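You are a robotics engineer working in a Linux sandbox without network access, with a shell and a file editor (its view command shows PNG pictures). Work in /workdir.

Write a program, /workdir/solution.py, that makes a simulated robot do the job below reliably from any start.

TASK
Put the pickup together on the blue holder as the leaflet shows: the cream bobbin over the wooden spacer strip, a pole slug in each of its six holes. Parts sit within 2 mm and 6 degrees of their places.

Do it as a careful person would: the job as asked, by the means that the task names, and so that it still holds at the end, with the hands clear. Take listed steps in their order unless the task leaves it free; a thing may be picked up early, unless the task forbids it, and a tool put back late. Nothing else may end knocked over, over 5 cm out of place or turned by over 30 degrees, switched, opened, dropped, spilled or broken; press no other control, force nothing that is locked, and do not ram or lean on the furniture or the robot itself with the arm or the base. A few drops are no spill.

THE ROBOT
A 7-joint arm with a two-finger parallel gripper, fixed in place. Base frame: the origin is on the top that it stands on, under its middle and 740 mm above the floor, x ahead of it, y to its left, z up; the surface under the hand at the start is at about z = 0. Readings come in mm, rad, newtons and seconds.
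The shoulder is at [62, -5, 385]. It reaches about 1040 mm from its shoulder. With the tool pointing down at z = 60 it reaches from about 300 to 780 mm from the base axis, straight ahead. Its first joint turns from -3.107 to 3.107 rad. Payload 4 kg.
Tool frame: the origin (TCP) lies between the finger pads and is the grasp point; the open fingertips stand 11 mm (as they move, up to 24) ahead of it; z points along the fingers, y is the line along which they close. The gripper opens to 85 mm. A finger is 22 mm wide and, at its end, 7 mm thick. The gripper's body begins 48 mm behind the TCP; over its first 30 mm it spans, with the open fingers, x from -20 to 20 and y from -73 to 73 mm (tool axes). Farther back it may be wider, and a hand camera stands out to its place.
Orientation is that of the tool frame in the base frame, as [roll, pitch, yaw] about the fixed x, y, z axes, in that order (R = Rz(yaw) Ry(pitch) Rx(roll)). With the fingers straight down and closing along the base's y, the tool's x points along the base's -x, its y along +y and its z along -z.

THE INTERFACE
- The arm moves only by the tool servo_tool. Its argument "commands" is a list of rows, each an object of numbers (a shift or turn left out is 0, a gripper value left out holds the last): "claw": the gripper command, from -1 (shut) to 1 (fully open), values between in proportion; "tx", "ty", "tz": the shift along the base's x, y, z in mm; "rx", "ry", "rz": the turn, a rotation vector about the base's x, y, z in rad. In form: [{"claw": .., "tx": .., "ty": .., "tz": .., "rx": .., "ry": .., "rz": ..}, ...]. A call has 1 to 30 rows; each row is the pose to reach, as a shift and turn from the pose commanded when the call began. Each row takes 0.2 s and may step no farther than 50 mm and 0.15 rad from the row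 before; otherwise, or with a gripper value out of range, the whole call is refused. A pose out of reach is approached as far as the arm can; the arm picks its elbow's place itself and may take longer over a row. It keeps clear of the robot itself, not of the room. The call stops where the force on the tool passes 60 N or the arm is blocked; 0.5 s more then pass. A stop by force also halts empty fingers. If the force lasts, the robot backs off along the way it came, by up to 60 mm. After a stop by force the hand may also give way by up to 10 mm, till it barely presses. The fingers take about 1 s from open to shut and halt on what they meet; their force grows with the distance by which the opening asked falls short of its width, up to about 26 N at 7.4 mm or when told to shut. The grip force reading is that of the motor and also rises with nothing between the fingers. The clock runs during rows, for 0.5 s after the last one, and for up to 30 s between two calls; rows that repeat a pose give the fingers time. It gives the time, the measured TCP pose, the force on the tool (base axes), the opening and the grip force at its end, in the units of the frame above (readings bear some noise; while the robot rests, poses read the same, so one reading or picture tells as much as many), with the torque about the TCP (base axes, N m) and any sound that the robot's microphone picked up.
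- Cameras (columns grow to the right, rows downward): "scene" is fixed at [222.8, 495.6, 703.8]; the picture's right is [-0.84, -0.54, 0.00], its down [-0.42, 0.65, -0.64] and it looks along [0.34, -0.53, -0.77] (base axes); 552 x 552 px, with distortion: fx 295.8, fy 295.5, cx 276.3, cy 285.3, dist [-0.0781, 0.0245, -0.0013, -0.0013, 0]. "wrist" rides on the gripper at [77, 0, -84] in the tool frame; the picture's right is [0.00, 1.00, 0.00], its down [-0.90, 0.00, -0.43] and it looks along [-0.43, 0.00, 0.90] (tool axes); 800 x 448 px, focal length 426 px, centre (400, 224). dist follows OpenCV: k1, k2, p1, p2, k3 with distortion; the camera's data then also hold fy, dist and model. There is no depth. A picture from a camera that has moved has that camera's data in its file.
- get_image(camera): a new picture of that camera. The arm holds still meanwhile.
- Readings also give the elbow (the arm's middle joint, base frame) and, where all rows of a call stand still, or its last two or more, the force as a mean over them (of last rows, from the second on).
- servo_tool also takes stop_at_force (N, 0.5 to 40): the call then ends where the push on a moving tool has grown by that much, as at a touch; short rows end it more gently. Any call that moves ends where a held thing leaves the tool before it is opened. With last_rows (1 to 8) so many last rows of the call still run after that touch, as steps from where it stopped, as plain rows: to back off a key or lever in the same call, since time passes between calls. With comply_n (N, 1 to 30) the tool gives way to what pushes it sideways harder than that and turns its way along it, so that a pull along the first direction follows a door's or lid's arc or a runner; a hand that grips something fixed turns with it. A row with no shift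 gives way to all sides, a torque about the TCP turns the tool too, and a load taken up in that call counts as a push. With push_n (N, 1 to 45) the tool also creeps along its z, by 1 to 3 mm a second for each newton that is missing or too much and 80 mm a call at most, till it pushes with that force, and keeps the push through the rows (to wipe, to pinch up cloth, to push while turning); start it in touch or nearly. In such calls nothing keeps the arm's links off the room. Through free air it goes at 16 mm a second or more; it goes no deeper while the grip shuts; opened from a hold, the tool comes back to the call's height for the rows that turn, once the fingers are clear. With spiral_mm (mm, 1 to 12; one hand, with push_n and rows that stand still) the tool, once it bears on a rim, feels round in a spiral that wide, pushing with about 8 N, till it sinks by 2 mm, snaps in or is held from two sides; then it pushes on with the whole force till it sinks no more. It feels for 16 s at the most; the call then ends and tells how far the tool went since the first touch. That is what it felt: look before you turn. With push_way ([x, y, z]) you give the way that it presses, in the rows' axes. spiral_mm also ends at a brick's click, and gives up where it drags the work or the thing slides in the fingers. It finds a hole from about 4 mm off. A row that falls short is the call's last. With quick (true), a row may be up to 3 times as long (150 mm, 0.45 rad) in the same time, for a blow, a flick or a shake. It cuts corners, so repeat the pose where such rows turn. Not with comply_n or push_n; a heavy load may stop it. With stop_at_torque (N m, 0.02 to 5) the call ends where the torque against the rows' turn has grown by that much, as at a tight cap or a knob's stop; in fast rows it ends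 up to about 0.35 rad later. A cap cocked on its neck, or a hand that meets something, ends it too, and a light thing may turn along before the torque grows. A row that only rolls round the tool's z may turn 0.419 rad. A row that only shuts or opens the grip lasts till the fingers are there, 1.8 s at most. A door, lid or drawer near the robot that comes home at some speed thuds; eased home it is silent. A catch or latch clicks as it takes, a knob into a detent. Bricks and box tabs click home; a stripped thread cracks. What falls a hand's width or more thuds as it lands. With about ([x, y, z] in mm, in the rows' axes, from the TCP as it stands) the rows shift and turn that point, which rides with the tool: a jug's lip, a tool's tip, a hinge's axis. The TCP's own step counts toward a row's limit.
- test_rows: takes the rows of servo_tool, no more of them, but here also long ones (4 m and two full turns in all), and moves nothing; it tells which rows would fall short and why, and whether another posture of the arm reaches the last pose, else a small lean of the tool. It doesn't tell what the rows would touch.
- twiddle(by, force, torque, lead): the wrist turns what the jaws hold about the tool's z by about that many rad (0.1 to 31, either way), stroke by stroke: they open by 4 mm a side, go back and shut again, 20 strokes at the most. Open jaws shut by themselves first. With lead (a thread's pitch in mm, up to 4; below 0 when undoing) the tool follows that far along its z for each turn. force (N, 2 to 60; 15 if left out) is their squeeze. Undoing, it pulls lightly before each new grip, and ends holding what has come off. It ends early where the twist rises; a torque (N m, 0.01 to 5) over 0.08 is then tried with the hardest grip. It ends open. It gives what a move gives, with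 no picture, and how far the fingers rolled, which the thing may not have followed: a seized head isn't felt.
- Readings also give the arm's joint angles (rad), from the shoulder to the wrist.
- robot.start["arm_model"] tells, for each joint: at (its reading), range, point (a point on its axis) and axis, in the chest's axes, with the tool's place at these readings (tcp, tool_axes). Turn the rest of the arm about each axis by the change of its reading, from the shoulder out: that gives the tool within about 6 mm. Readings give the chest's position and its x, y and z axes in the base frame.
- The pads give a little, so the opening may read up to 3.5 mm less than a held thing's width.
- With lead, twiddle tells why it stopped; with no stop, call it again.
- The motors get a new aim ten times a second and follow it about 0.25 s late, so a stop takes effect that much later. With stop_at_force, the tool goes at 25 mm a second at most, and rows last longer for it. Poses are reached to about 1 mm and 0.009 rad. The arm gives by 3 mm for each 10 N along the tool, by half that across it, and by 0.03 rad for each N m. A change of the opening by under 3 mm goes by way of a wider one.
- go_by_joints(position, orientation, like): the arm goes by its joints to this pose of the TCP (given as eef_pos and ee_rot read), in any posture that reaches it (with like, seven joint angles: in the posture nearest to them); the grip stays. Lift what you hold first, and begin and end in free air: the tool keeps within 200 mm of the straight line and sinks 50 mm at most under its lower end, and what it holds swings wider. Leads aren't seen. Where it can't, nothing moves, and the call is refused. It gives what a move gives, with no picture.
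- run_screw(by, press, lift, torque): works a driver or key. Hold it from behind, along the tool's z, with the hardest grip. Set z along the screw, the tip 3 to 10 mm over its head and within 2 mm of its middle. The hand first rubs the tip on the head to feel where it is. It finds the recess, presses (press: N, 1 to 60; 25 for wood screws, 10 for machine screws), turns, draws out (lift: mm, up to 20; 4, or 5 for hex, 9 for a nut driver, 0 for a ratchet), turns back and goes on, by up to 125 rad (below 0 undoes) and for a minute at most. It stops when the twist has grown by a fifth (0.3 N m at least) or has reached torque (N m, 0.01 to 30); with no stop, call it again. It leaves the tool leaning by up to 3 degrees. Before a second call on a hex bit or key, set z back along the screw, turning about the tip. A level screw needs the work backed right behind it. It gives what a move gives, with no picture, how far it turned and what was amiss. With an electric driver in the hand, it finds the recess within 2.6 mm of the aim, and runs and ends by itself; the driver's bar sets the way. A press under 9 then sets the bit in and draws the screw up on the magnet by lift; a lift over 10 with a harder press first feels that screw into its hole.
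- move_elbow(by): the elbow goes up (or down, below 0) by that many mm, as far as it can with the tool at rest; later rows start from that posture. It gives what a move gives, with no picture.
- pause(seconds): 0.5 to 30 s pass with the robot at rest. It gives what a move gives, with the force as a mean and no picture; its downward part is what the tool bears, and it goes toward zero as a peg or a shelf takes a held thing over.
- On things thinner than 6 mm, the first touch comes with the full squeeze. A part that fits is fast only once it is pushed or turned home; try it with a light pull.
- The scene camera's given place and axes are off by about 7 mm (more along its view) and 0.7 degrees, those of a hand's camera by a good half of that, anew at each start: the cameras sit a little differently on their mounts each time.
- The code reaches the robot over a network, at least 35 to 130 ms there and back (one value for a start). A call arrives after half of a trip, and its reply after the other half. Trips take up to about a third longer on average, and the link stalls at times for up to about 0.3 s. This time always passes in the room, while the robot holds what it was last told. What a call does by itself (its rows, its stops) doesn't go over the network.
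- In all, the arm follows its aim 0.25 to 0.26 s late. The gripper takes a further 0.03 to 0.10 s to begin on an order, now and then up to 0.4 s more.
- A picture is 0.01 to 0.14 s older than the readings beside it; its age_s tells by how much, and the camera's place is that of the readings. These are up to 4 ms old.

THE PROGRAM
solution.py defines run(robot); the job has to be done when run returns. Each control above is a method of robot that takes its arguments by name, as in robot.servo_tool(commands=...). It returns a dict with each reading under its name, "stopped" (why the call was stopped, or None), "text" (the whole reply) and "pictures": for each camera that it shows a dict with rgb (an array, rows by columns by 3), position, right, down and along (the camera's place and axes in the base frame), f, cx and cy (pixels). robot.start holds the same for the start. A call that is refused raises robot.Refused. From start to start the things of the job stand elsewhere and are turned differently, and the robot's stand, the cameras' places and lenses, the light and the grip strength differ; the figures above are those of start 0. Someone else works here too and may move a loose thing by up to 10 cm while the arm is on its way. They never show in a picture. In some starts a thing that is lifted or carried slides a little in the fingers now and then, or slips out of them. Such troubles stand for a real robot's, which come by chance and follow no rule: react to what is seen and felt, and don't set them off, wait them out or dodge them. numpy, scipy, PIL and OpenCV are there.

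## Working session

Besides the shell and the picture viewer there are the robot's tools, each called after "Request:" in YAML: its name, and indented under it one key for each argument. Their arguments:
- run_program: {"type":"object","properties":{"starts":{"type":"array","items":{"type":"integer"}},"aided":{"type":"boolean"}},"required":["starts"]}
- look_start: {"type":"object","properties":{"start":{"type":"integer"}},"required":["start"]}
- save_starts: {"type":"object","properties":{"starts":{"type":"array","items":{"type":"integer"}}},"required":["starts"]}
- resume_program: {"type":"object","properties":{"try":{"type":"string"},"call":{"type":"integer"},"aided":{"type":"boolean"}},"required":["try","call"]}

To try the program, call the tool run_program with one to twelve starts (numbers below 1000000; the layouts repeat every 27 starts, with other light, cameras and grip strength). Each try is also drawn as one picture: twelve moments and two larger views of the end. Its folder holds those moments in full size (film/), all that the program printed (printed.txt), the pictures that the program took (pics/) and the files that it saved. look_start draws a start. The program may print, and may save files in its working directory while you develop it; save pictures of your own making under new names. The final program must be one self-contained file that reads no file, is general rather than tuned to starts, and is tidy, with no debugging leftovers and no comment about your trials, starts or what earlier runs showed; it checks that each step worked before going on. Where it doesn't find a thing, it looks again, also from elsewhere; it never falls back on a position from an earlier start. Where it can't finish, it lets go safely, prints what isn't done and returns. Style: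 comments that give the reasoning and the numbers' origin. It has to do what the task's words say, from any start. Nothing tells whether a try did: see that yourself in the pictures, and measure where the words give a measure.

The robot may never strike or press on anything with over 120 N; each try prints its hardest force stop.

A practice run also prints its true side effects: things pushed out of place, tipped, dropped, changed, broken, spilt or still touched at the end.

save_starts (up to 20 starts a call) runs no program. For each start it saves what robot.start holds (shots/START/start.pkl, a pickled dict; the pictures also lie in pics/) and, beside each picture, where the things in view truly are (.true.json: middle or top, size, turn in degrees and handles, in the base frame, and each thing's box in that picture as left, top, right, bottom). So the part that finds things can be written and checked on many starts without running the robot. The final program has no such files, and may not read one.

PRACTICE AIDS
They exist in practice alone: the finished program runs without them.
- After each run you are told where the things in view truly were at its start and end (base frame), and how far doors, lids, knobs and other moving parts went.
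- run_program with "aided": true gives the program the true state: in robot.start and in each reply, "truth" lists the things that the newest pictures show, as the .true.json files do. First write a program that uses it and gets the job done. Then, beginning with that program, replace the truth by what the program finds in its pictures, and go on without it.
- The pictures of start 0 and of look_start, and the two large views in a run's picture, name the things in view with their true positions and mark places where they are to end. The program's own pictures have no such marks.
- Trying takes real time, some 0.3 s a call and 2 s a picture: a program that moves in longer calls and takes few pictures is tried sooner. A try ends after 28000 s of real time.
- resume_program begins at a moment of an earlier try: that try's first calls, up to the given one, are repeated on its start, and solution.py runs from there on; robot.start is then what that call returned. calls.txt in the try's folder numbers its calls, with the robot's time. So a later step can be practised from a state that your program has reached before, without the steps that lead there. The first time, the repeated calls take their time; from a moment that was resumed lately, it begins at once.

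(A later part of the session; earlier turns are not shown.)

View /workdir/runs/050_start1051/film.png

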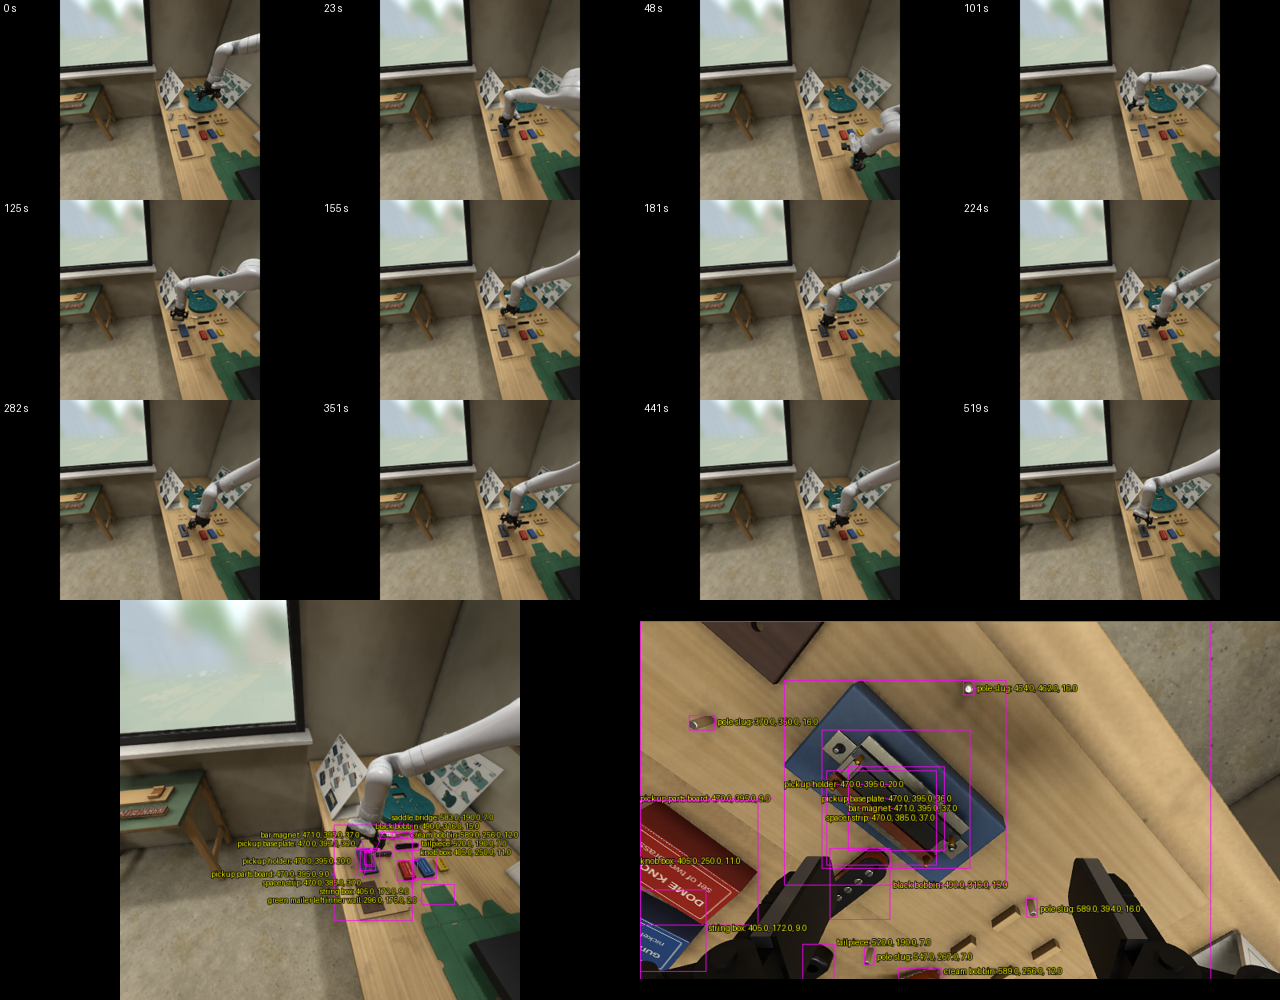

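```bash
cd /workdir; cat src/l_job.py
```

```text
# ---------------------------------------------------------------------------------------------
# The job.
# ---------------------------------------------------------------------------------------------

# Where to aim beside a seat, try by try, along the tool's x and y. A part goes in from 0.7 mm
# off; the fingers centre it in y, so that x is the less sure.
PECKS = ((0, 0), (0, 0), (0.7, 0), (-0.7, 0), (0, 0.7), (0, -0.7), (1.4, 0), (-1.4, 0))


class Job:
    def __init__(self, robot):
        self.scene = robot.start["pictures"]["scene"]
        self.bench = Bench(robot)
        self.hand = self.bench.hand
        self.terrain = None
        self.parts = []
        self.ghosts = []       # what looked like a part from afar, but not from close by
        self.failed = []       # tool poses from which a part couldn't be taken
        self.carried = None    # the part in the fingers
        self.held = None       # its pose in the tool's frame
        self.lost = None       # where a part has gone missing
        self.searches = 0      # of the whole bench, in vain

    # ----- looking -----

    def explore(self):
        bench = self.bench
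        bench.holder = find_holder(bench, self.scene)
        bench.tall += [(BACK, bench.holder), (ANY_EASEL, bench.holder)]
        views = measure_holder(bench) + survey(bench)
        calibrate_on_holder(bench, views, (3, 2, 1.5, 1.5))
        self.terrain = Terrain(bench.holder, views)
        bench.tall[-1] = self.terrain.easel() or bench.tall[-1]
        for kind in (BASEPLATE, BLACK, WHITE, SPACER, MAGNET, SLUG):
            self.take_stock(kind, views)
        self.terrain.note_foreign(self.parts)

    def take_stock(self, kind, views):
        """Lists the missing parts of a kind that the views seem to show, and gives them."""
        missing = (6 if kind is SLUG else 1) - sum(part.kind is kind for part in self.parts)
        known = self.parts + [ghost for ghost in self.ghosts if ghost.kind is kind]
        if missing <= 0:
            return []
        found = (find_slugs(self.terrain, views, known)[:missing] if kind is SLUG
                 else list(filter(None, [find_part(self.terrain, kind, views, known)])))
        self.parts += found
        return found

    def around(self, part):
        return self.terrain.around(part.pose, [p for p in self.parts if p is not part])

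    def open_hand(self, width=OPEN):
        """Sets the empty fingers to a width, high enough for their tips to touch nothing."""
        hand = self.hand
        if abs(hand.width - width) > 1.5:
            tips = self.bench.fingertips(hand.pose, width)[:, 2].min()
            rise = CRUISE - min(tips, self.bench.lowest(hand.pose))
            if rise > 3:
                self.bench.travel(shifted(hand.pose, rise * UP), 0)
            hand.grip(width)

    def close_views(self, part):
        """Pictures of a part from above, and aslant from both of its long sides."""
        self.open_hand()
        along = yaw_and_tilt(self.hand.pose)[0]
        if part.kind is not SLUG:
            along = heading(part.pose) + np.pi * (np.cos(heading(part.pose) - along) < 0)
        views = [self.bench.look_at(part.middle, 175, slanted(along + direction, slant))
                 for direction, slant in ((1.1, 0.5), (0, 0.1), (-1.1, 0.5))]
        return [view for view in views if view]

    def track(self, base, views, others=()):
        """Measures the part that the next one goes on: the pickup has play on its pins."""
        seated = [part for part in self.parts if part.seated]
        others = [*others, *(part.solid for part in seated if part is not base)]
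        shape, spread = base.kind.shape, [0.7, 0.7, 0.02, 2e-4, 2e-4, 0.01]
        score, now = best_fit(shape, [base.pose], views, (6, 4, 3, 2, 1.5, 1.5), others, spread)[0]
        if score < 0.5:
            starts = [now] + [base.home @ pose([x, y, 0]) for x in (-1, 0, 1) for y in (-1, 0, 1)]
            score, now = best_fit(shape, starts, views, (3, 2, 1.5, 1.5), others, spread)[0]
        print(f"  base {score:.2f}", f6(offset(base.pose, now)))  # DEV
        if score < 0.2:
            raise Setback(f"the {base.kind.name} isn't seen where it was")
        before = base.pose
        for part in {base, *seated, *(p for p in self.parts if p.kind is SLUG and p.placed)}:
            part.pose = nudge(now, offset(before, part.pose))
        self.terrain.build_ground(self.parts)

    def locate(self, part, base):
        """Measures a part from close by. If it isn't there, it is struck off the list."""
        views = self.close_views(part)
        if np.linalg.norm((part.middle - base.middle)[:2]) < 40:
            self.track(base, views, [part.solid])
        refit = refit_slug if part.kind is SLUG else refit_part
        found = refit(self.terrain, part, views, self.around(part))
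        print(f"  refit {part.kind.name} {part.score:.2f}>{found.score:.2f} moved",  # DEV
              offset(part.pose, found.pose)[:3].round(1), f"lean {np.degrees(lean(found.pose)):.1f}", dev_true(self, found))  # DEV
        if len(views) < 2 or found.score < part.kind.least * (1 - 0.1 * self.searches):
            self.parts.remove(part)
            return False
        part.pose, part.score = found.pose, found.score
        self.terrain.carve(views, part.middle, 75)
        return True

    def search(self, kind, base, views):
        """Looks for missing parts in new pictures; gives the first that close ones bear out."""
        self.terrain.carve(views, base.middle, 700)
        for _ in range(3):
            found = self.take_stock(kind, views)
            print("  search", len(views), [(p.middle.round(), round(p.score, 2)) for p in found])  # DEV
            if not found:
                break
            if self.locate(found[0], base):
                return found[0]
            self.ghosts.append(found[0])
            self.parts = [part for part in self.parts if part not in found]
        return None

    def fetch(self, kind, base, last):
        """A loose part of the kind, newly measured: the one last handled, if it is there."""
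        bench = self.bench
        while True:
            if self.lost is not None:
                place, self.lost = self.lost * [1, 1, 0], None
                self.open_hand()
                part = self.search(kind, base, look_round(bench, place, 70))
                if part:
                    return part
            loose = [part for part in self.parts if part.kind is kind and not part.seated]
            if not loose:
                break
            part = max(loose, key=lambda p: (p is last) + p.score - 0.3 * p.lies - 0.4 * p.troubles)
            if self.locate(part, base):
                return part
            self.lost = part.middle
        self.open_hand()
        for wide in (False, True):
            part = self.search(kind, base, survey(bench, wide, self.searches))
            if part:
                return part
        self.ghosts.clear()
        self.searches += 1
        raise Setback("it wasn't found")

    # ----- handling -----

    def steer(self, T, rounds):
        """Brings the tool over T, as the camera's data tell its place; tells of a touch.

        Each call ends with its own scatter of 0.25 mm, so that the misses are averaged rather
        than chased. The arm ignores very short moves; each correction goes with a step down.
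        """
        hand = self.hand
        for count in range(1, rounds + 1):
            if count > 1:
                hand.look()
            if hand.feel([*(T[:2, 3] - hand.pose[:2, 3]) / count, -1], 2):
                return True
        return False

    def sighted(self, part, plan, reaches):
        """Corrects the plan by a picture from between the fingers; tells how well it matches."""
        view = self.hand.look()
        upright = np.abs(part.pose[2, :3]) > 0.7
        spread = np.r_[np.where(upright, 0.05, 0.7), np.where(upright, 0.003, 0.001)]
        score, T = best_fit(part.kind.shape, [part.pose], [view], reaches, self.around(part),
                            spread)[0]
        shift = (apply(T, part.kind.middle) - part.middle) * [1, 1, 0] * (score > 0.3)
        part.pose, plan.tool = shifted(part.pose, shift), shifted(plan.tool, shift)
        print(f"  sighted {score:.2f}", (shift @ plan.tool[:3, :3]).round(2), "tool off", offset(plan.tool, view.tool)[:3].round(2))  # DEV
        return score

    def pick(self, part, plan):
        hand = self.hand
        self.open_hand(plan.opening)
        # The way down lies between the pads, and starts with the tips over the part.
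        line = plan.tool[:3, 1]
        out = unit(UP - line[2] * line)
        top = apply(part.pose, part.kind.shape.skin)[:, 2].max()
        clear = (top + 7 - self.bench.fingertips(plan.tool, plan.opening)[:, 2].min()) / out[2]
        self.failed.append(plan.tool)
        self.bench.travel(shifted(plan.tool, clear * out))
        if self.sighted(part, plan, (3, 2, 1.5, 1.5)) < 0.4 * part.kind.least:
            raise Setback("it isn't under the fingers")
        # To get under the middle of a lying slug, the pads go down till they touch the ground.
        # So they do by a thin part that leans, whose edges' heights are less sure.
        deeper = 2 * (part.lies or part.kind.size[2] < 5 and part.tilt > 0.03)
        if not self.steer(shifted(plan.tool, (clear - 1) * out), 2):
            hand.feel((plan.tool[2, 3] - deeper - hand.pose[2, 3]) / out[2] * out, 2)
        self.sighted(part, plan, (2, 1.5))
        if (hand.pose[:3, 3] - plan.tool[:3, 3]) @ out > 1.5:
            hand.go(shifted(hand.pose, clear * out), 15)
            raise Setback("the fingers met something beside it")
        # The fingers bring the part to their middle.
        self.carried, self.held = part, inv(hand.pose) @ plan.tool @ plan.held
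        self.held[1, 3] = plan.held[1, 3]
        hand.grip(0)
        print(f"  shut {hand.width:.1f}", hand.reply["wrist_force"])  # DEV
        self.terrain.clear(part)
        hand.go(shifted(hand.pose, (clear + 5) * out), 10)
        print(f"  grip {hand.width:.1f} for {plan.width:.1f}")  # DEV
        if not self.holding(plan):
            self.carried = part if hand.width > 0.6 else None
            raise Setback("the fingers didn't get it")
        self.failed.pop()
        part.troubles, part.placed = 0, False

    def holding(self, plan):
        """The pads give, so that the opening may read up to 3.5 mm less than the part's width."""
        return max(plan.width - 4.5, 0.6) < self.hand.width < plan.width + 3

    def in_hand(self, view):
        """Measures where the part is between the fingers. It may have slid down in them."""
        shape, T = self.carried.kind.shape, view.tool @ self.held
        if self.carried.kind is SLUG:
            # It mirrors its surroundings too much for more; a slide along it does no harm.
            found = fit(shape, T, [view], (2, 1.5), spread=[0.15, 0.15, 0.05, 0.005, 0.005, 0.002])
            score = better = match(shape, found, [view])  # DEV
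            slid = found  # DEV
        else:
            spread = [0.7, 0.7, 0.2, 0.005, 0.005, 0.03]
            score, found = best_fit(shape, [T], [view], (4, 3, 2, 1.5, 1.5), (), spread)[0]
            spread[2:5] = 0.7, 0.03, 0.03
            starts = [shifted(T, -down * UP) for down in (0, 1.5, 3, 4.5, 6, 8)]
            better, slid = best_fit(shape, starts, [view], (4, 3, 2, 1.5, 1.5), (), spread)[0]
            if better > score + 0.1:
                found = slid
        print(f"  in hand {score:.2f}", f6(offset(T, found)), f"| {better:.2f}", f6(offset(T, slid)), dev_true(self, Part(self.carried.kind, found, 0), view.tool))  # DEV
        self.held = inv(view.tool) @ found

    def aim(self, plan, base):
        """The tool's pose for the goal, from one picture of the part and of what it goes on."""
        if not self.holding(plan):
            raise Setback("it slipped out of the fingers")
        view = self.hand.look()
        self.in_hand(view)
        if plan.goal.seat:
            before = base.pose
            self.track(base, [view], [(self.carried.kind.shape, view.tool @ self.held)])
            plan.goal.pose = nudge(base.pose, offset(before, plan.goal.pose))
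        return plan.goal.pose @ inv(self.held)

    def carry(self, T):
        """Takes the tool to T, with the part that it holds as high as the fingers would go."""
        hand = self.hand
        hanging = apply(hand.pose @ self.held, self.carried.kind.shape.skin)[:, 2].min()
        self.bench.travel(T, CRUISE + max(self.bench.lowest(hand.pose) - hanging, 0))

    def put(self, plan, base):
        """Carries the part to the plan's goal and lets go of it there."""
        hand, goal, kind = self.hand, plan.goal, self.carried.kind
        entry = kind.entry if goal.seat else plan.lift
        self.carry(shifted(goal.pose @ inv(self.held), (entry + 13) * UP))
        T = self.aim(plan, base)
        for peck in PECKS:
            hand.go(shifted(T, (entry + 6) * UP), 10)
            T = self.aim(plan, base) @ pose([*peck, 0])
            # Down till the part meets its seat, or the fingers its neighbours.
            if not (goal.seat and self.steer(T, 3)):
                hand.feel((T[2, 3] + plan.lift - 1.8 - hand.pose[2, 3]) * UP)
            hand.look()
            high = hand.pose[2, 3] - T[2, 3]
            print("  put", peck, (hand.pose[:3, 3] - T[:3, 3]).round(2), hand.stopped is not None, f"lift {plan.lift:.1f}", hand.reply["wrist_force"])  # DEV
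            if high < kind.drop + 0.3 or not goal.seat:
                self.carried.pose = (goal.pose if goal.seat else
                                     shifted(hand.pose @ self.held, -high * UP))
                self.carried.placed = goal.seat
                if goal.seat and kind is SLUG:
                    self.centre()
                return self.let_go()
            # A touch higher up than anything stands shows that the part has slid down.
            if high > entry + 1:
                self.held = inv(hand.pose) @ shifted(hand.pose @ self.held, (entry - high) * UP)
                T = shifted(T, (high - entry) * UP)
            hand.feel(3 * UP, 3, 20)
        raise Setback("it didn't go in")

    def centre(self):
        """Draws the pickup to the middle of its play, by the slug that is held in its hole.

        The holes in baseplate, bobbin and round the slug add up to 1.5 mm of play each way, and
        every slug that goes in pushes the pickup a little farther off.
        """
        holder = self.bench.holder
        x, y, _ = apply(inv(holder) @ self.hand.pose @ self.held, SLUG.middle)
        astray = np.array([min(x - HOLE_XS, key=abs), y - PIN_Y])
        print("  centre", astray.round(2))  # DEV
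        if np.linalg.norm(astray) > 0.5:
            self.hand.feel(holder[:3, :2] @ -astray)
            print("  centred", (apply(inv(holder) @ self.hand.pose @ self.held, SLUG.middle)[:2] - [x, y] + astray).round(2), self.hand.stopped is not None)  # DEV

    def let_go(self):
        hand, line = self.hand, self.hand.pose[:3, 1]
        hand.grip(hand.width + RELEASE)
        self.carried = None
        hand.go(shifted(hand.pose, 25 * unit(UP - line[2] * line)), 8)

    def drag(self, planner, shift, flush=-np.inf):
        """Presses lightly on a part's top with the shut fingers, and draws it along.

        If they get down to the flush height, the part is left where it is; tells whether so.
        """
        hand, part, T = self.hand, planner.part, planner.press(shift)
        print("  drag", shift.round(1), T is not None)  # DEV
        if T is None:
            raise Setback("the fingers have no room at it")
        self.open_hand(0)
        self.bench.travel(shifted(T, 7 * UP))
        touched = hand.feel(-20 * UP)
        height = self.bench.fingertips(hand.look().tool)[:, 2].min()
        print(f"  felt {height - flush:.2f} over ground {height - self.terrain.read(self.terrain.ground, part.middle):.1f}")  # DEV
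        if not touched or height < self.terrain.read(self.terrain.ground, part.middle) + 1:
            self.parts.remove(part)
            self.lost = part.middle
            raise Setback("the fingers feel nothing there")
        if height > flush:
            hand.rub(shift)
            part.pose, part.drawn = shifted(part.pose, 0.8 * shift), shift
        hand.go(shifted(hand.pose, 25 * UP), 10)
        return height <= flush

    def recover(self, plan):
        """After a setback: puts back what is still in the fingers, and gets them clear."""
        hand, part = self.hand, self.carried
        if part and hand.width > 0.6:
            with suppress(Setback):
                self.carry(shifted(plan.tool, 12 * UP))
        if part and hand.width > 0.6:
            hand.feel((BOARD_TOP - hand.pose[2, 3]) * UP, 2, 4)
            part.pose = hand.pose @ self.held
            self.failed.append(plan.tool)
        elif part:
            self.parts.remove(part)
            self.lost = hand.pose[:3, 3]
        if part:
            self.let_go()
        self.rise()

    def rise(self):
        """Takes the hand straight up to the height at which it touches nothing."""
        hand = self.hand
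        for _ in range(2):
            lack = CRUISE - self.bench.lowest(hand.pose)
            if lack > 3:
                hand.go(shifted(hand.pose, lack * UP), 20)

    # ----- the steps -----

    def fit_in(self, kind, base, seat):
        """Gets a part of a kind into a seat, which is given in the frame of the part under it."""
        part, plan, coaxed, misfits, self.searches = None, None, 0, 0, 0
        unsure = False
        # A part takes two rounds if all goes well, and about five more for each fall.
        for _ in range(30):
            try:
                print(f"== {kind.name} call {self.hand.robot.calls} t {self.hand.reply['clock']:.0f}")  # DEV
                part = unsure and self.in_seat(kind, base, seat) or self.fetch(kind, base, part)
                goal, unsure = base.pose @ seat, False
                miss = self.miss(part, goal)
                planner = Planner(self.bench, self.terrain, part, self.parts, self.failed)
                sits = self.sits(part, miss)
                if not sits and coaxed < 3 and self.all_but_in(part, miss):
                    coaxed += 1
                    if not self.coax(planner, goal, miss):
                        continue
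                elif not sits:
                    part.troubles += 1
                    plan = self.plan_for(planner, goal, misfits)
                    if plan:
                        self.pick(part, plan)
                        misfits += plan.goal.seat
                        self.put(plan, base)
                        coaxed = 0
                    continue
                # It rests on level faces, which tells its height better than the pictures do.
                part.pose, part.seated = goal @ pose([*miss[:2], 0], rot_z(miss[5])), True
                part.home = base.home @ seat
                self.terrain.build_ground(self.parts)
                return part
            except Setback as setback:
                print(f"{kind.name}: {setback}")
                self.recover(plan)
                unsure = kind is SLUG or part not in self.parts
                if part in self.parts and part.troubles > 2 and part.score < kind.least + 0.1:
                    self.parts.remove(part)
                    self.ghosts.append(part)
                if self.searches == 3:
                    break
        raise Setback(f"the {kind.name} couldn't be put in")

    def in_seat(self, kind, base, seat):
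        """The part that is in a seat, or None. One that slipped may have fallen in by itself."""
        part = Part(kind, base.pose @ seat, 0)
        part.placed = True
        self.parts.append(part)
        if not self.locate(part, base):
            return None
        self.parts = [other for other in self.parts
                      if other is part or np.linalg.norm(other.middle - part.middle) > 3
                      or other.kind is not kind]
        self.lost = None
        return part

    def plan_for(self, planner, goal, misfits):
        """How to take a part to its seat or a stopover. If it is hemmed in, it is drawn clear."""
        part, kind = planner.part, planner.part.kind
        # A lying slug is stood up first, since its place in the pads' corners is unsure. Any part
        # that leans is laid flat first, once it has failed to go in.
        spins = np.arange(4 if kind is SLUG else 1) * np.pi / 2
        doubt = 4.0 * misfits * (part.tilt > 0.1)
        seats = [Goal(goal @ pose(turn=rot_z(spin)) @ turn, kind.drop, doubt, True)
                 for turn in kind.turns for spin in spins]
        plan = planner.stand_up() if part.lies else planner.plan(seats + planner.stopovers())
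        if plan is None:
            # Drawn along on the pickup, it would take the other parts with it.
            if self.terrain.on_pickup(part.middle):
                raise Setback("the fingers have no room at it")
            self.drag(planner, planner.way_out())
        if plan: print(f"  plan cost {plan.cost:.2f} goal {plan.goal.cost} w {plan.width:.1f} open {plan.opening:.1f} tip", apply(inv(plan.held), [0, 0, tip_ahead(plan.width)]).round(1), f"lift {plan.lift:.1f} lean {np.degrees(np.arccos(min(1, -plan.tool[2, 2]))):.0f}>{np.degrees(np.arccos(min(1, -(plan.goal.pose @ inv(plan.held))[2, 2]))):.0f}")  # DEV
        return plan

    def miss(self, part, goal):
        """The step from a seat to the part, whichever way round it lies."""
        T = min((part.pose @ turn for turn in part.kind.turns),
                key=lambda T: lean(T) if part.kind is SLUG else np.linalg.norm(offset(goal, T)[3:]))
        if part.kind is SLUG:
            T = pose(T[:3, 3], swing(UP, T[:3, 2]) @ goal[:3, :3])
        if np.linalg.norm(offset(goal, T)[:3]) < 30: print("  miss", f6(offset(goal, T)))  # DEV
        return offset(goal, T)

    def sits(self, part, miss):
        """Whether the pictures show a part in its seat, within the task's 2 mm and 6 degrees.

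        The dark magnet's height reads up to 2.5 mm too high, so that it has to be felt. The
        spacer's roll reads up to 0.09 rad where there is none, and so does that of a bobbin
        once its neighbour hides one side of it.
        """
        roll = 0.17 if part.kind is SPACER else 0.1 if part.seated else 0.07
        return (part.kind is not MAGNET and np.hypot(*miss[:2]) < 1.8 and -2.5 < miss[2] < 1.5
                and (np.abs(miss[3:]) < [roll, 0.03, 0.07]).all())

    def all_but_in(self, part, miss):
        """Whether a push could seat a part. The magnet can slide along its slot."""
        along = 25 if part.kind is MAGNET else 4
        return np.hypot(miss[0] / along, miss[1] / 4) < 1 and miss[2] < 10 and abs(miss[5]) < 0.15

    def coax(self, planner, goal, miss):
        """Draws a part toward its seat, away from the end or side that is up.

        Tells whether it was the magnet, and already flush with the keeper bar and the spacer.
        """
        astray = miss[:2] + [-20 * miss[4], 3 * miss[3]]
        # Whatever the pictures say, it can't be lower than its seat.
        planner.part.pose = shifted(planner.part.pose, max(-miss[2], 0) * UP)
        flush = -np.inf
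        if planner.part.kind is MAGNET and np.hypot(*miss[:2]) < 2.5:
            flush = goal[2, 3] + MAGNET.size[2] + 0.8
        # The pads give by about 1 mm before the part follows.
        return self.drag(planner, goal[:3, :2] @ -(astray + unit(astray)), flush)

    def build(self):
        """The leaflet's steps in their order."""
        self.explore()
        print([(p.kind.name, round(float(p.score), 2)) for p in self.parts])  # DEV
        holder = Part(HOLDER_KIND, self.bench.holder, 1)
        plate = self.fit_in(BASEPLATE, holder, pose([0, 0, HOLDER_TOP]))
        spacer = self.fit_in(SPACER, plate, pose([0, PIN_Y, PLATE_TOP]))
        slot = (offset(plate.pose, spacer.pose)[1] - PIN_Y - 0.1) / 2
        self.fit_in(MAGNET, plate, pose([0, slot, PLATE_TOP]))
        self.fit_in(BLACK, plate, pose([0, -PIN_Y, PLATE_TOP + 4]))
        cream = self.fit_in(WHITE, plate, pose([0, PIN_Y, PLATE_TOP + 4]))
        slugs = {}
        for _ in range(2):
            todo = [x for x in HOLE_XS if x not in slugs or not slugs[x].seated]
            for x in todo:
                slugs[x] = self.fit_in(SLUG, cream, pose([x, 0, 0]))
            if todo:
                self.inspect(cream)

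    def inspect(self, cream):
        """A last look at the whole, in case a later step has undone an earlier one."""
        views = self.close_views(cream)
        self.track(cream, views)
        seated = [part for part in self.parts if part.seated]
        # The holder stands loose on the board, and the parts' places go with it.
        holder = fit(HOLDER, self.bench.holder, views, others=[part.solid for part in seated],
                     spread=[2, 2, 0.02, 1e-4, 1e-4, 0.02])
        print("  last holder", f6(offset(self.bench.holder, holder)))  # DEV
        for part in seated:
            if part.kind is SLUG:
                part.seated = filled(views, part.pose)
            elif part.kind not in (SPACER, MAGNET):   # these two are covered now
                home = holder @ inv(self.bench.holder) @ part.home
                score, T = best_fit(part.kind.shape, [part.pose, home], views, (4, 3, 2, 1.5),
                                    [other.solid for other in seated if other is not part])[0]
                part.seated = score > 0.3 and self.sits(part, offset(home, T))
                print(f"  last {part.kind.name} {score:.2f}", f6(offset(part.pose, T)), f6(offset(holder, T)))  # DEV

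    def left_to_do(self):
        """The names of the parts that aren't known to be in their seats."""
        names = [kind.name for kind in (BASEPLATE, SPACER, MAGNET, BLACK, WHITE, *[SLUG] * 6)]
        for part in self.parts:
            if part.seated:
                names.remove(part.kind.name)
        return names

    def leave(self):
        """Sets down what the fingers may still hold, and takes the open hand clear."""
        if self.carried:
            self.hand.feel((BOARD_TOP - self.hand.pose[2, 3]) * UP, 2, 4)
            self.let_go()
        self.rise()
        self.open_hand()


def run(robot):
    job = Job(robot)
    try:
        job.build()
    except Exception as trouble:   # whatever it is, the hand has to let go and get clear
        print(f"Stopped: {trouble}.")
    with suppress(Setback):
        job.leave()
    names = job.left_to_do()
    print("Not in place: " + ", ".join(names) + "." if names else "The pickup is put together.")
```

```bash
cd /workdir; cat tools/pl.py; sed -n 95,150p runs/050_start1051/calls.txt | grep get_image | awk '{printf "%s ",$1}'; echo; sed -n 120,150p src/j_search.py | head -5; sed -n 136,160p src/j_search.py; grep -n "def bedded" -A25 src/*.py
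```

```text
# loader for unaided runs: pictures from pics/, calibration redone
exec(open('/workdir/tools/ds.py').read())
import json
HOLD=[((611.9,-52.8),135),((470,395.1),180),((520,395),180),((470.2,88.6),135)]
class FakeBench: pass
def pics(run):
    fs=sorted(glob.glob(f'/workdir/runs/{run}/pics/*_wrist.png'),key=lambda f:int(f.split('/')[-1].split('_')[0]))[1:]
    out=[]
    for f in fs:
        j=json.load(open(f[:-4]+'.json')); G=pose(j['position'],np.array([j['right'],j['down'],j['along']]).T)
        out.append((int(f.split('/')[-1].split('_')[0]),f,j,G@inv(CAMERA)))
    return out
def view_of(p,h,width=85):
    h.width=width; v=View(dict(p[2],rgb=cv2.imread(p[1])[...,::-1]),h); v.tag=p[0]; h.width=85; return v
def explore(run):
    P=pics(run); h=FakeHand(); tip=np.array([apply(p[3],[0,0,24.2]) for p in P])
    k=np.flatnonzero(abs(tip[:,2]-24.7)<2)[0]; xy,yaw=min(HOLD,key=lambda o:np.linalg.norm(tip[k,:2]-o[0]))
    b=FakeBench(); b.hand=h; b.holder=pose([*tip[k,:2],BOARD_TOP],rot_z(np.radians(yaw)))
    V=[view_of(p,h) for p in P[k-6:k]]; calibrate_on_holder(b,V,(24,20,16,12,8,6,4,3,2,2))
    V+=[view_of(p,h,0) for p in P[k:k+2]]; b.holder[2,3]=P[k][3][2,3]-24.2-16
    calibrate_on_holder(b,V,(6,4,3,2,2,1.5,1.5))
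    V+=[view_of(p,h) for p in P[k+2:k+20]]; calibrate_on_holder(b,V,(3,2,1.5,1.5))
    return P,h,b,Terrain(b.holder,V),V
TR=pickle.load(open('/workdir/tools/truth.pkl','rb'))
def truth_of(run): return TR[int(run.split('start')[1])%27]
def cached(run):
    f=f'/workdir/runs/{run}/cal.pkl'
    if not os.path.exists(f):
        P,h,b,t,V=explore(run); pickle.dump((P,h.mount_error,b.holder,[(v.tag,v.width) for v in V]),open(f,'wb')); return P,h,t,V
    P,m,H,tags=pickle.load(open(f,'rb')); h=FakeHand(); h.mount_error=m; by={p[0]:p for p in P}
    V=[view_of(by[k],h,w) for k,w in tags]
    return P,h,Terrain(H,V),V
def close_of(P,h,c,after=70):
    """first three successive near pictures aimed at c"""
    def aimed(p):
        e=np.array(p[2]['position']); d=c-e; n=np.linalg.norm(d)
        return 150<n<260 and d@p[2]['along']/n>0.85 and apply(p[3],[0,0,11])[2]>50
    for i in range(len(P)-2):
        if P[i][0]>after and all(aimed(p) for p in P[i:i+3]) and P[i+2][0]-P[i][0]<9 and all(abs(np.linalg.norm(c-np.array(p[2]['position']))-175)<4 or k!=1 for k,p in enumerate(P[i:i+3])):
            return [view_of(p,h) for p in P[i:i+3]]
ALLRUNS=[os.path.basename(d) for d in sorted(glob.glob('/workdir/runs/03*')) if os.path.isdir(d+'/pics')]
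def seat_views(P,h,H):
    tip=np.array([apply(p[3],[0,0,24.2]) for p in P])
    c=[i for i in range(25,len(P)-1) if abs(tip[i,2]-38.8)<2.5 and np.linalg.norm(tip[i,:2]-H[:2,3])<14 and tip[i-1,2]>60 and tip[i+1,2]>45 and np.linalg.norm(tip[i-1]-tip[i])>35]
    return [view_of(p,h) for p in P[c[-1]-3:c[-1]]] if c else None
96 98 100 102 105 107 110 114 116 118 120 123 128 130 132 134 136 138 142 144 147 
    for row, column in peaks(np.max(scores, 0) * chance, 8, 14, 0.08):
        yaw = yaws[np.argmax([score[row, column] for score in scores])]
        yield pose(points[row, column] - height * UP, rot_z(heading(terrain.holder) + yaw))


            low, high = ground.min() - points[:, 2].min(), (ground - points[:, 2]).max()
            for rise in (low, high) if high - low > 3 else (high,):
                yield shifted(start, rise * UP)


def likeness(terrain, kind, T, views, others):
    """From 0 to 1, how well edges and colours bear out that a part of the kind is at T."""
    def colour(shares, along=0):
        points = apply(T, kind.middle + kind.size * np.array(shares) + [along, 0, 0])
        return np.array([suits(kind.tints, tints_at(terrain, view, points, others))
                         for view in views])

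    inner = colour([(x, y, z) for x in np.linspace(-0.4, 0.4, 11) for y in (-0.3, 0.3)
                    for z in (0, 0.4)])
    edges = (match(kind.shape, T, views, others, 1.5 * kind.size[0])
             * within(sunk(kind.shape, T, others), -np.inf, 2.5, 3))
    if kind is MAGNET and abs(T[2, 2]) > 0.9 and terrain.on_pickup(T[:3, 3]):
        # The empty slot has much the same edges, but mirrors the light from one side at least.
        return np.sqrt(edges) * min((mean_seen(votes, 1, 1) for votes in inner), default=0)
    # A longer thing or a shadow of the same colour goes on beyond the ends.
    beyond = kind.shape.skin[:, 0].max() + 7
    ends = [mean_seen(colour([(0, y, 0.4) for y in (-0.2, 0, 0.2)], s * beyond), 3, 0.5)
            for s in (1, -1)]
    return edges * min(1, 0.2 + mean_seen(inner, 44)) * (1 - 0.4 * max(ends))

src/j_search.py:373:def bedded(terrain, shape, T, views, others):
src/j_search.py-374-    """A level pose set down on the ground, if it is near it.
src/j_search.py-375-
src/j_search.py-376-    The shadow at a part's foot hides its lowest edges, so that it seems up to 1 mm too high.
src/j_search.py-377-    """
src/j_search.py-378-    gap = terrain.gap_under(shape, T)
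src/j_search.py-379-    if abs(gap) > 1.6:
src/j_search.py-380-        return T
src/j_search.py-381-    upright = np.abs(T[2, :3]) > 0.7
src/j_search.py-382-    return fit(shape, shifted(T, -gap * UP), views, (2, 1.5, 1.5), others,
src/j_search.py-383-               spread=np.r_[np.where(upright, 0.01, 2), np.where(upright, 0.1, 1e-4)])
src/j_search.py-384-
src/j_search.py-385-
src/j_search.py-386-def screws_seen(T, views):
src/j_search.py-387-    """Whether the black bobbin's screw heads are on the face where its pose T has them.
src/j_search.py-388-
src/j_search.py-389-    Both faces have the same outline, but the heads are over twice as bright as the flange.
src/j_search.py-390-    """
src/j_search.py-391-    votes = 0
src/j_search.py-392-    for view in views:
src/j_search.py-393-        facing = unit(apply(inv(T), view.eye) - BLACK.middle)[2]
src/j_search.py-394-        z = 12.7 if facing > 0 else -0.7
src/j_search.py-395-        heads, flange = (view.shows(apply(T, [(x, y, z) for x in HOLE_XS for y in ys]))
src/j_search.py-396-                         for ys in ((-1.2, 1.2), (-6.5, 6.5)))
src/j_search.py-397-        if abs(facing) > 0.25 and min(heads[1].sum(), flange[1].sum()) > 5:
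src/j_search.py-398-            heads, flange = (np.median(sample(view.image, pixels[shown])) + 0.03
```

```bash
cd /workdir; python3 - <<'E'
import cv2,glob,numpy as np
fs=sorted(glob.glob('runs/050_start1051/pics/*_wrist.png'))
fs=[f for f in fs if 140<=int(f.split('/')[-1][:3])<=232]
print(len(fs),[f.split('/')[-1][:3] for f in fs])
ims=[]
for f in fs[:36]:
    im=cv2.resize(cv2.imread(f),(320,179),interpolation=cv2.INTER_AREA); cv2.putText(im,f.split('/')[-1][:3],(4,16),0,0.55,(0,255,255),2); ims.append(im)
while len(ims)%5: ims.append(np.zeros_like(ims[0]))
cv2.imwrite('pics/m.png',np.vstack([np.hstack(ims[i:i+5]) for i in range(0,len(ims),5)]))
E
```

```text
27 ['140', '142', '145', '151', '153', '155', '158', '160', '162', '166', '169', '172', '181', '183', '185', '191', '197', '199', '201', '206', '211', '213', '215', '221', '226', '228', '231']
```

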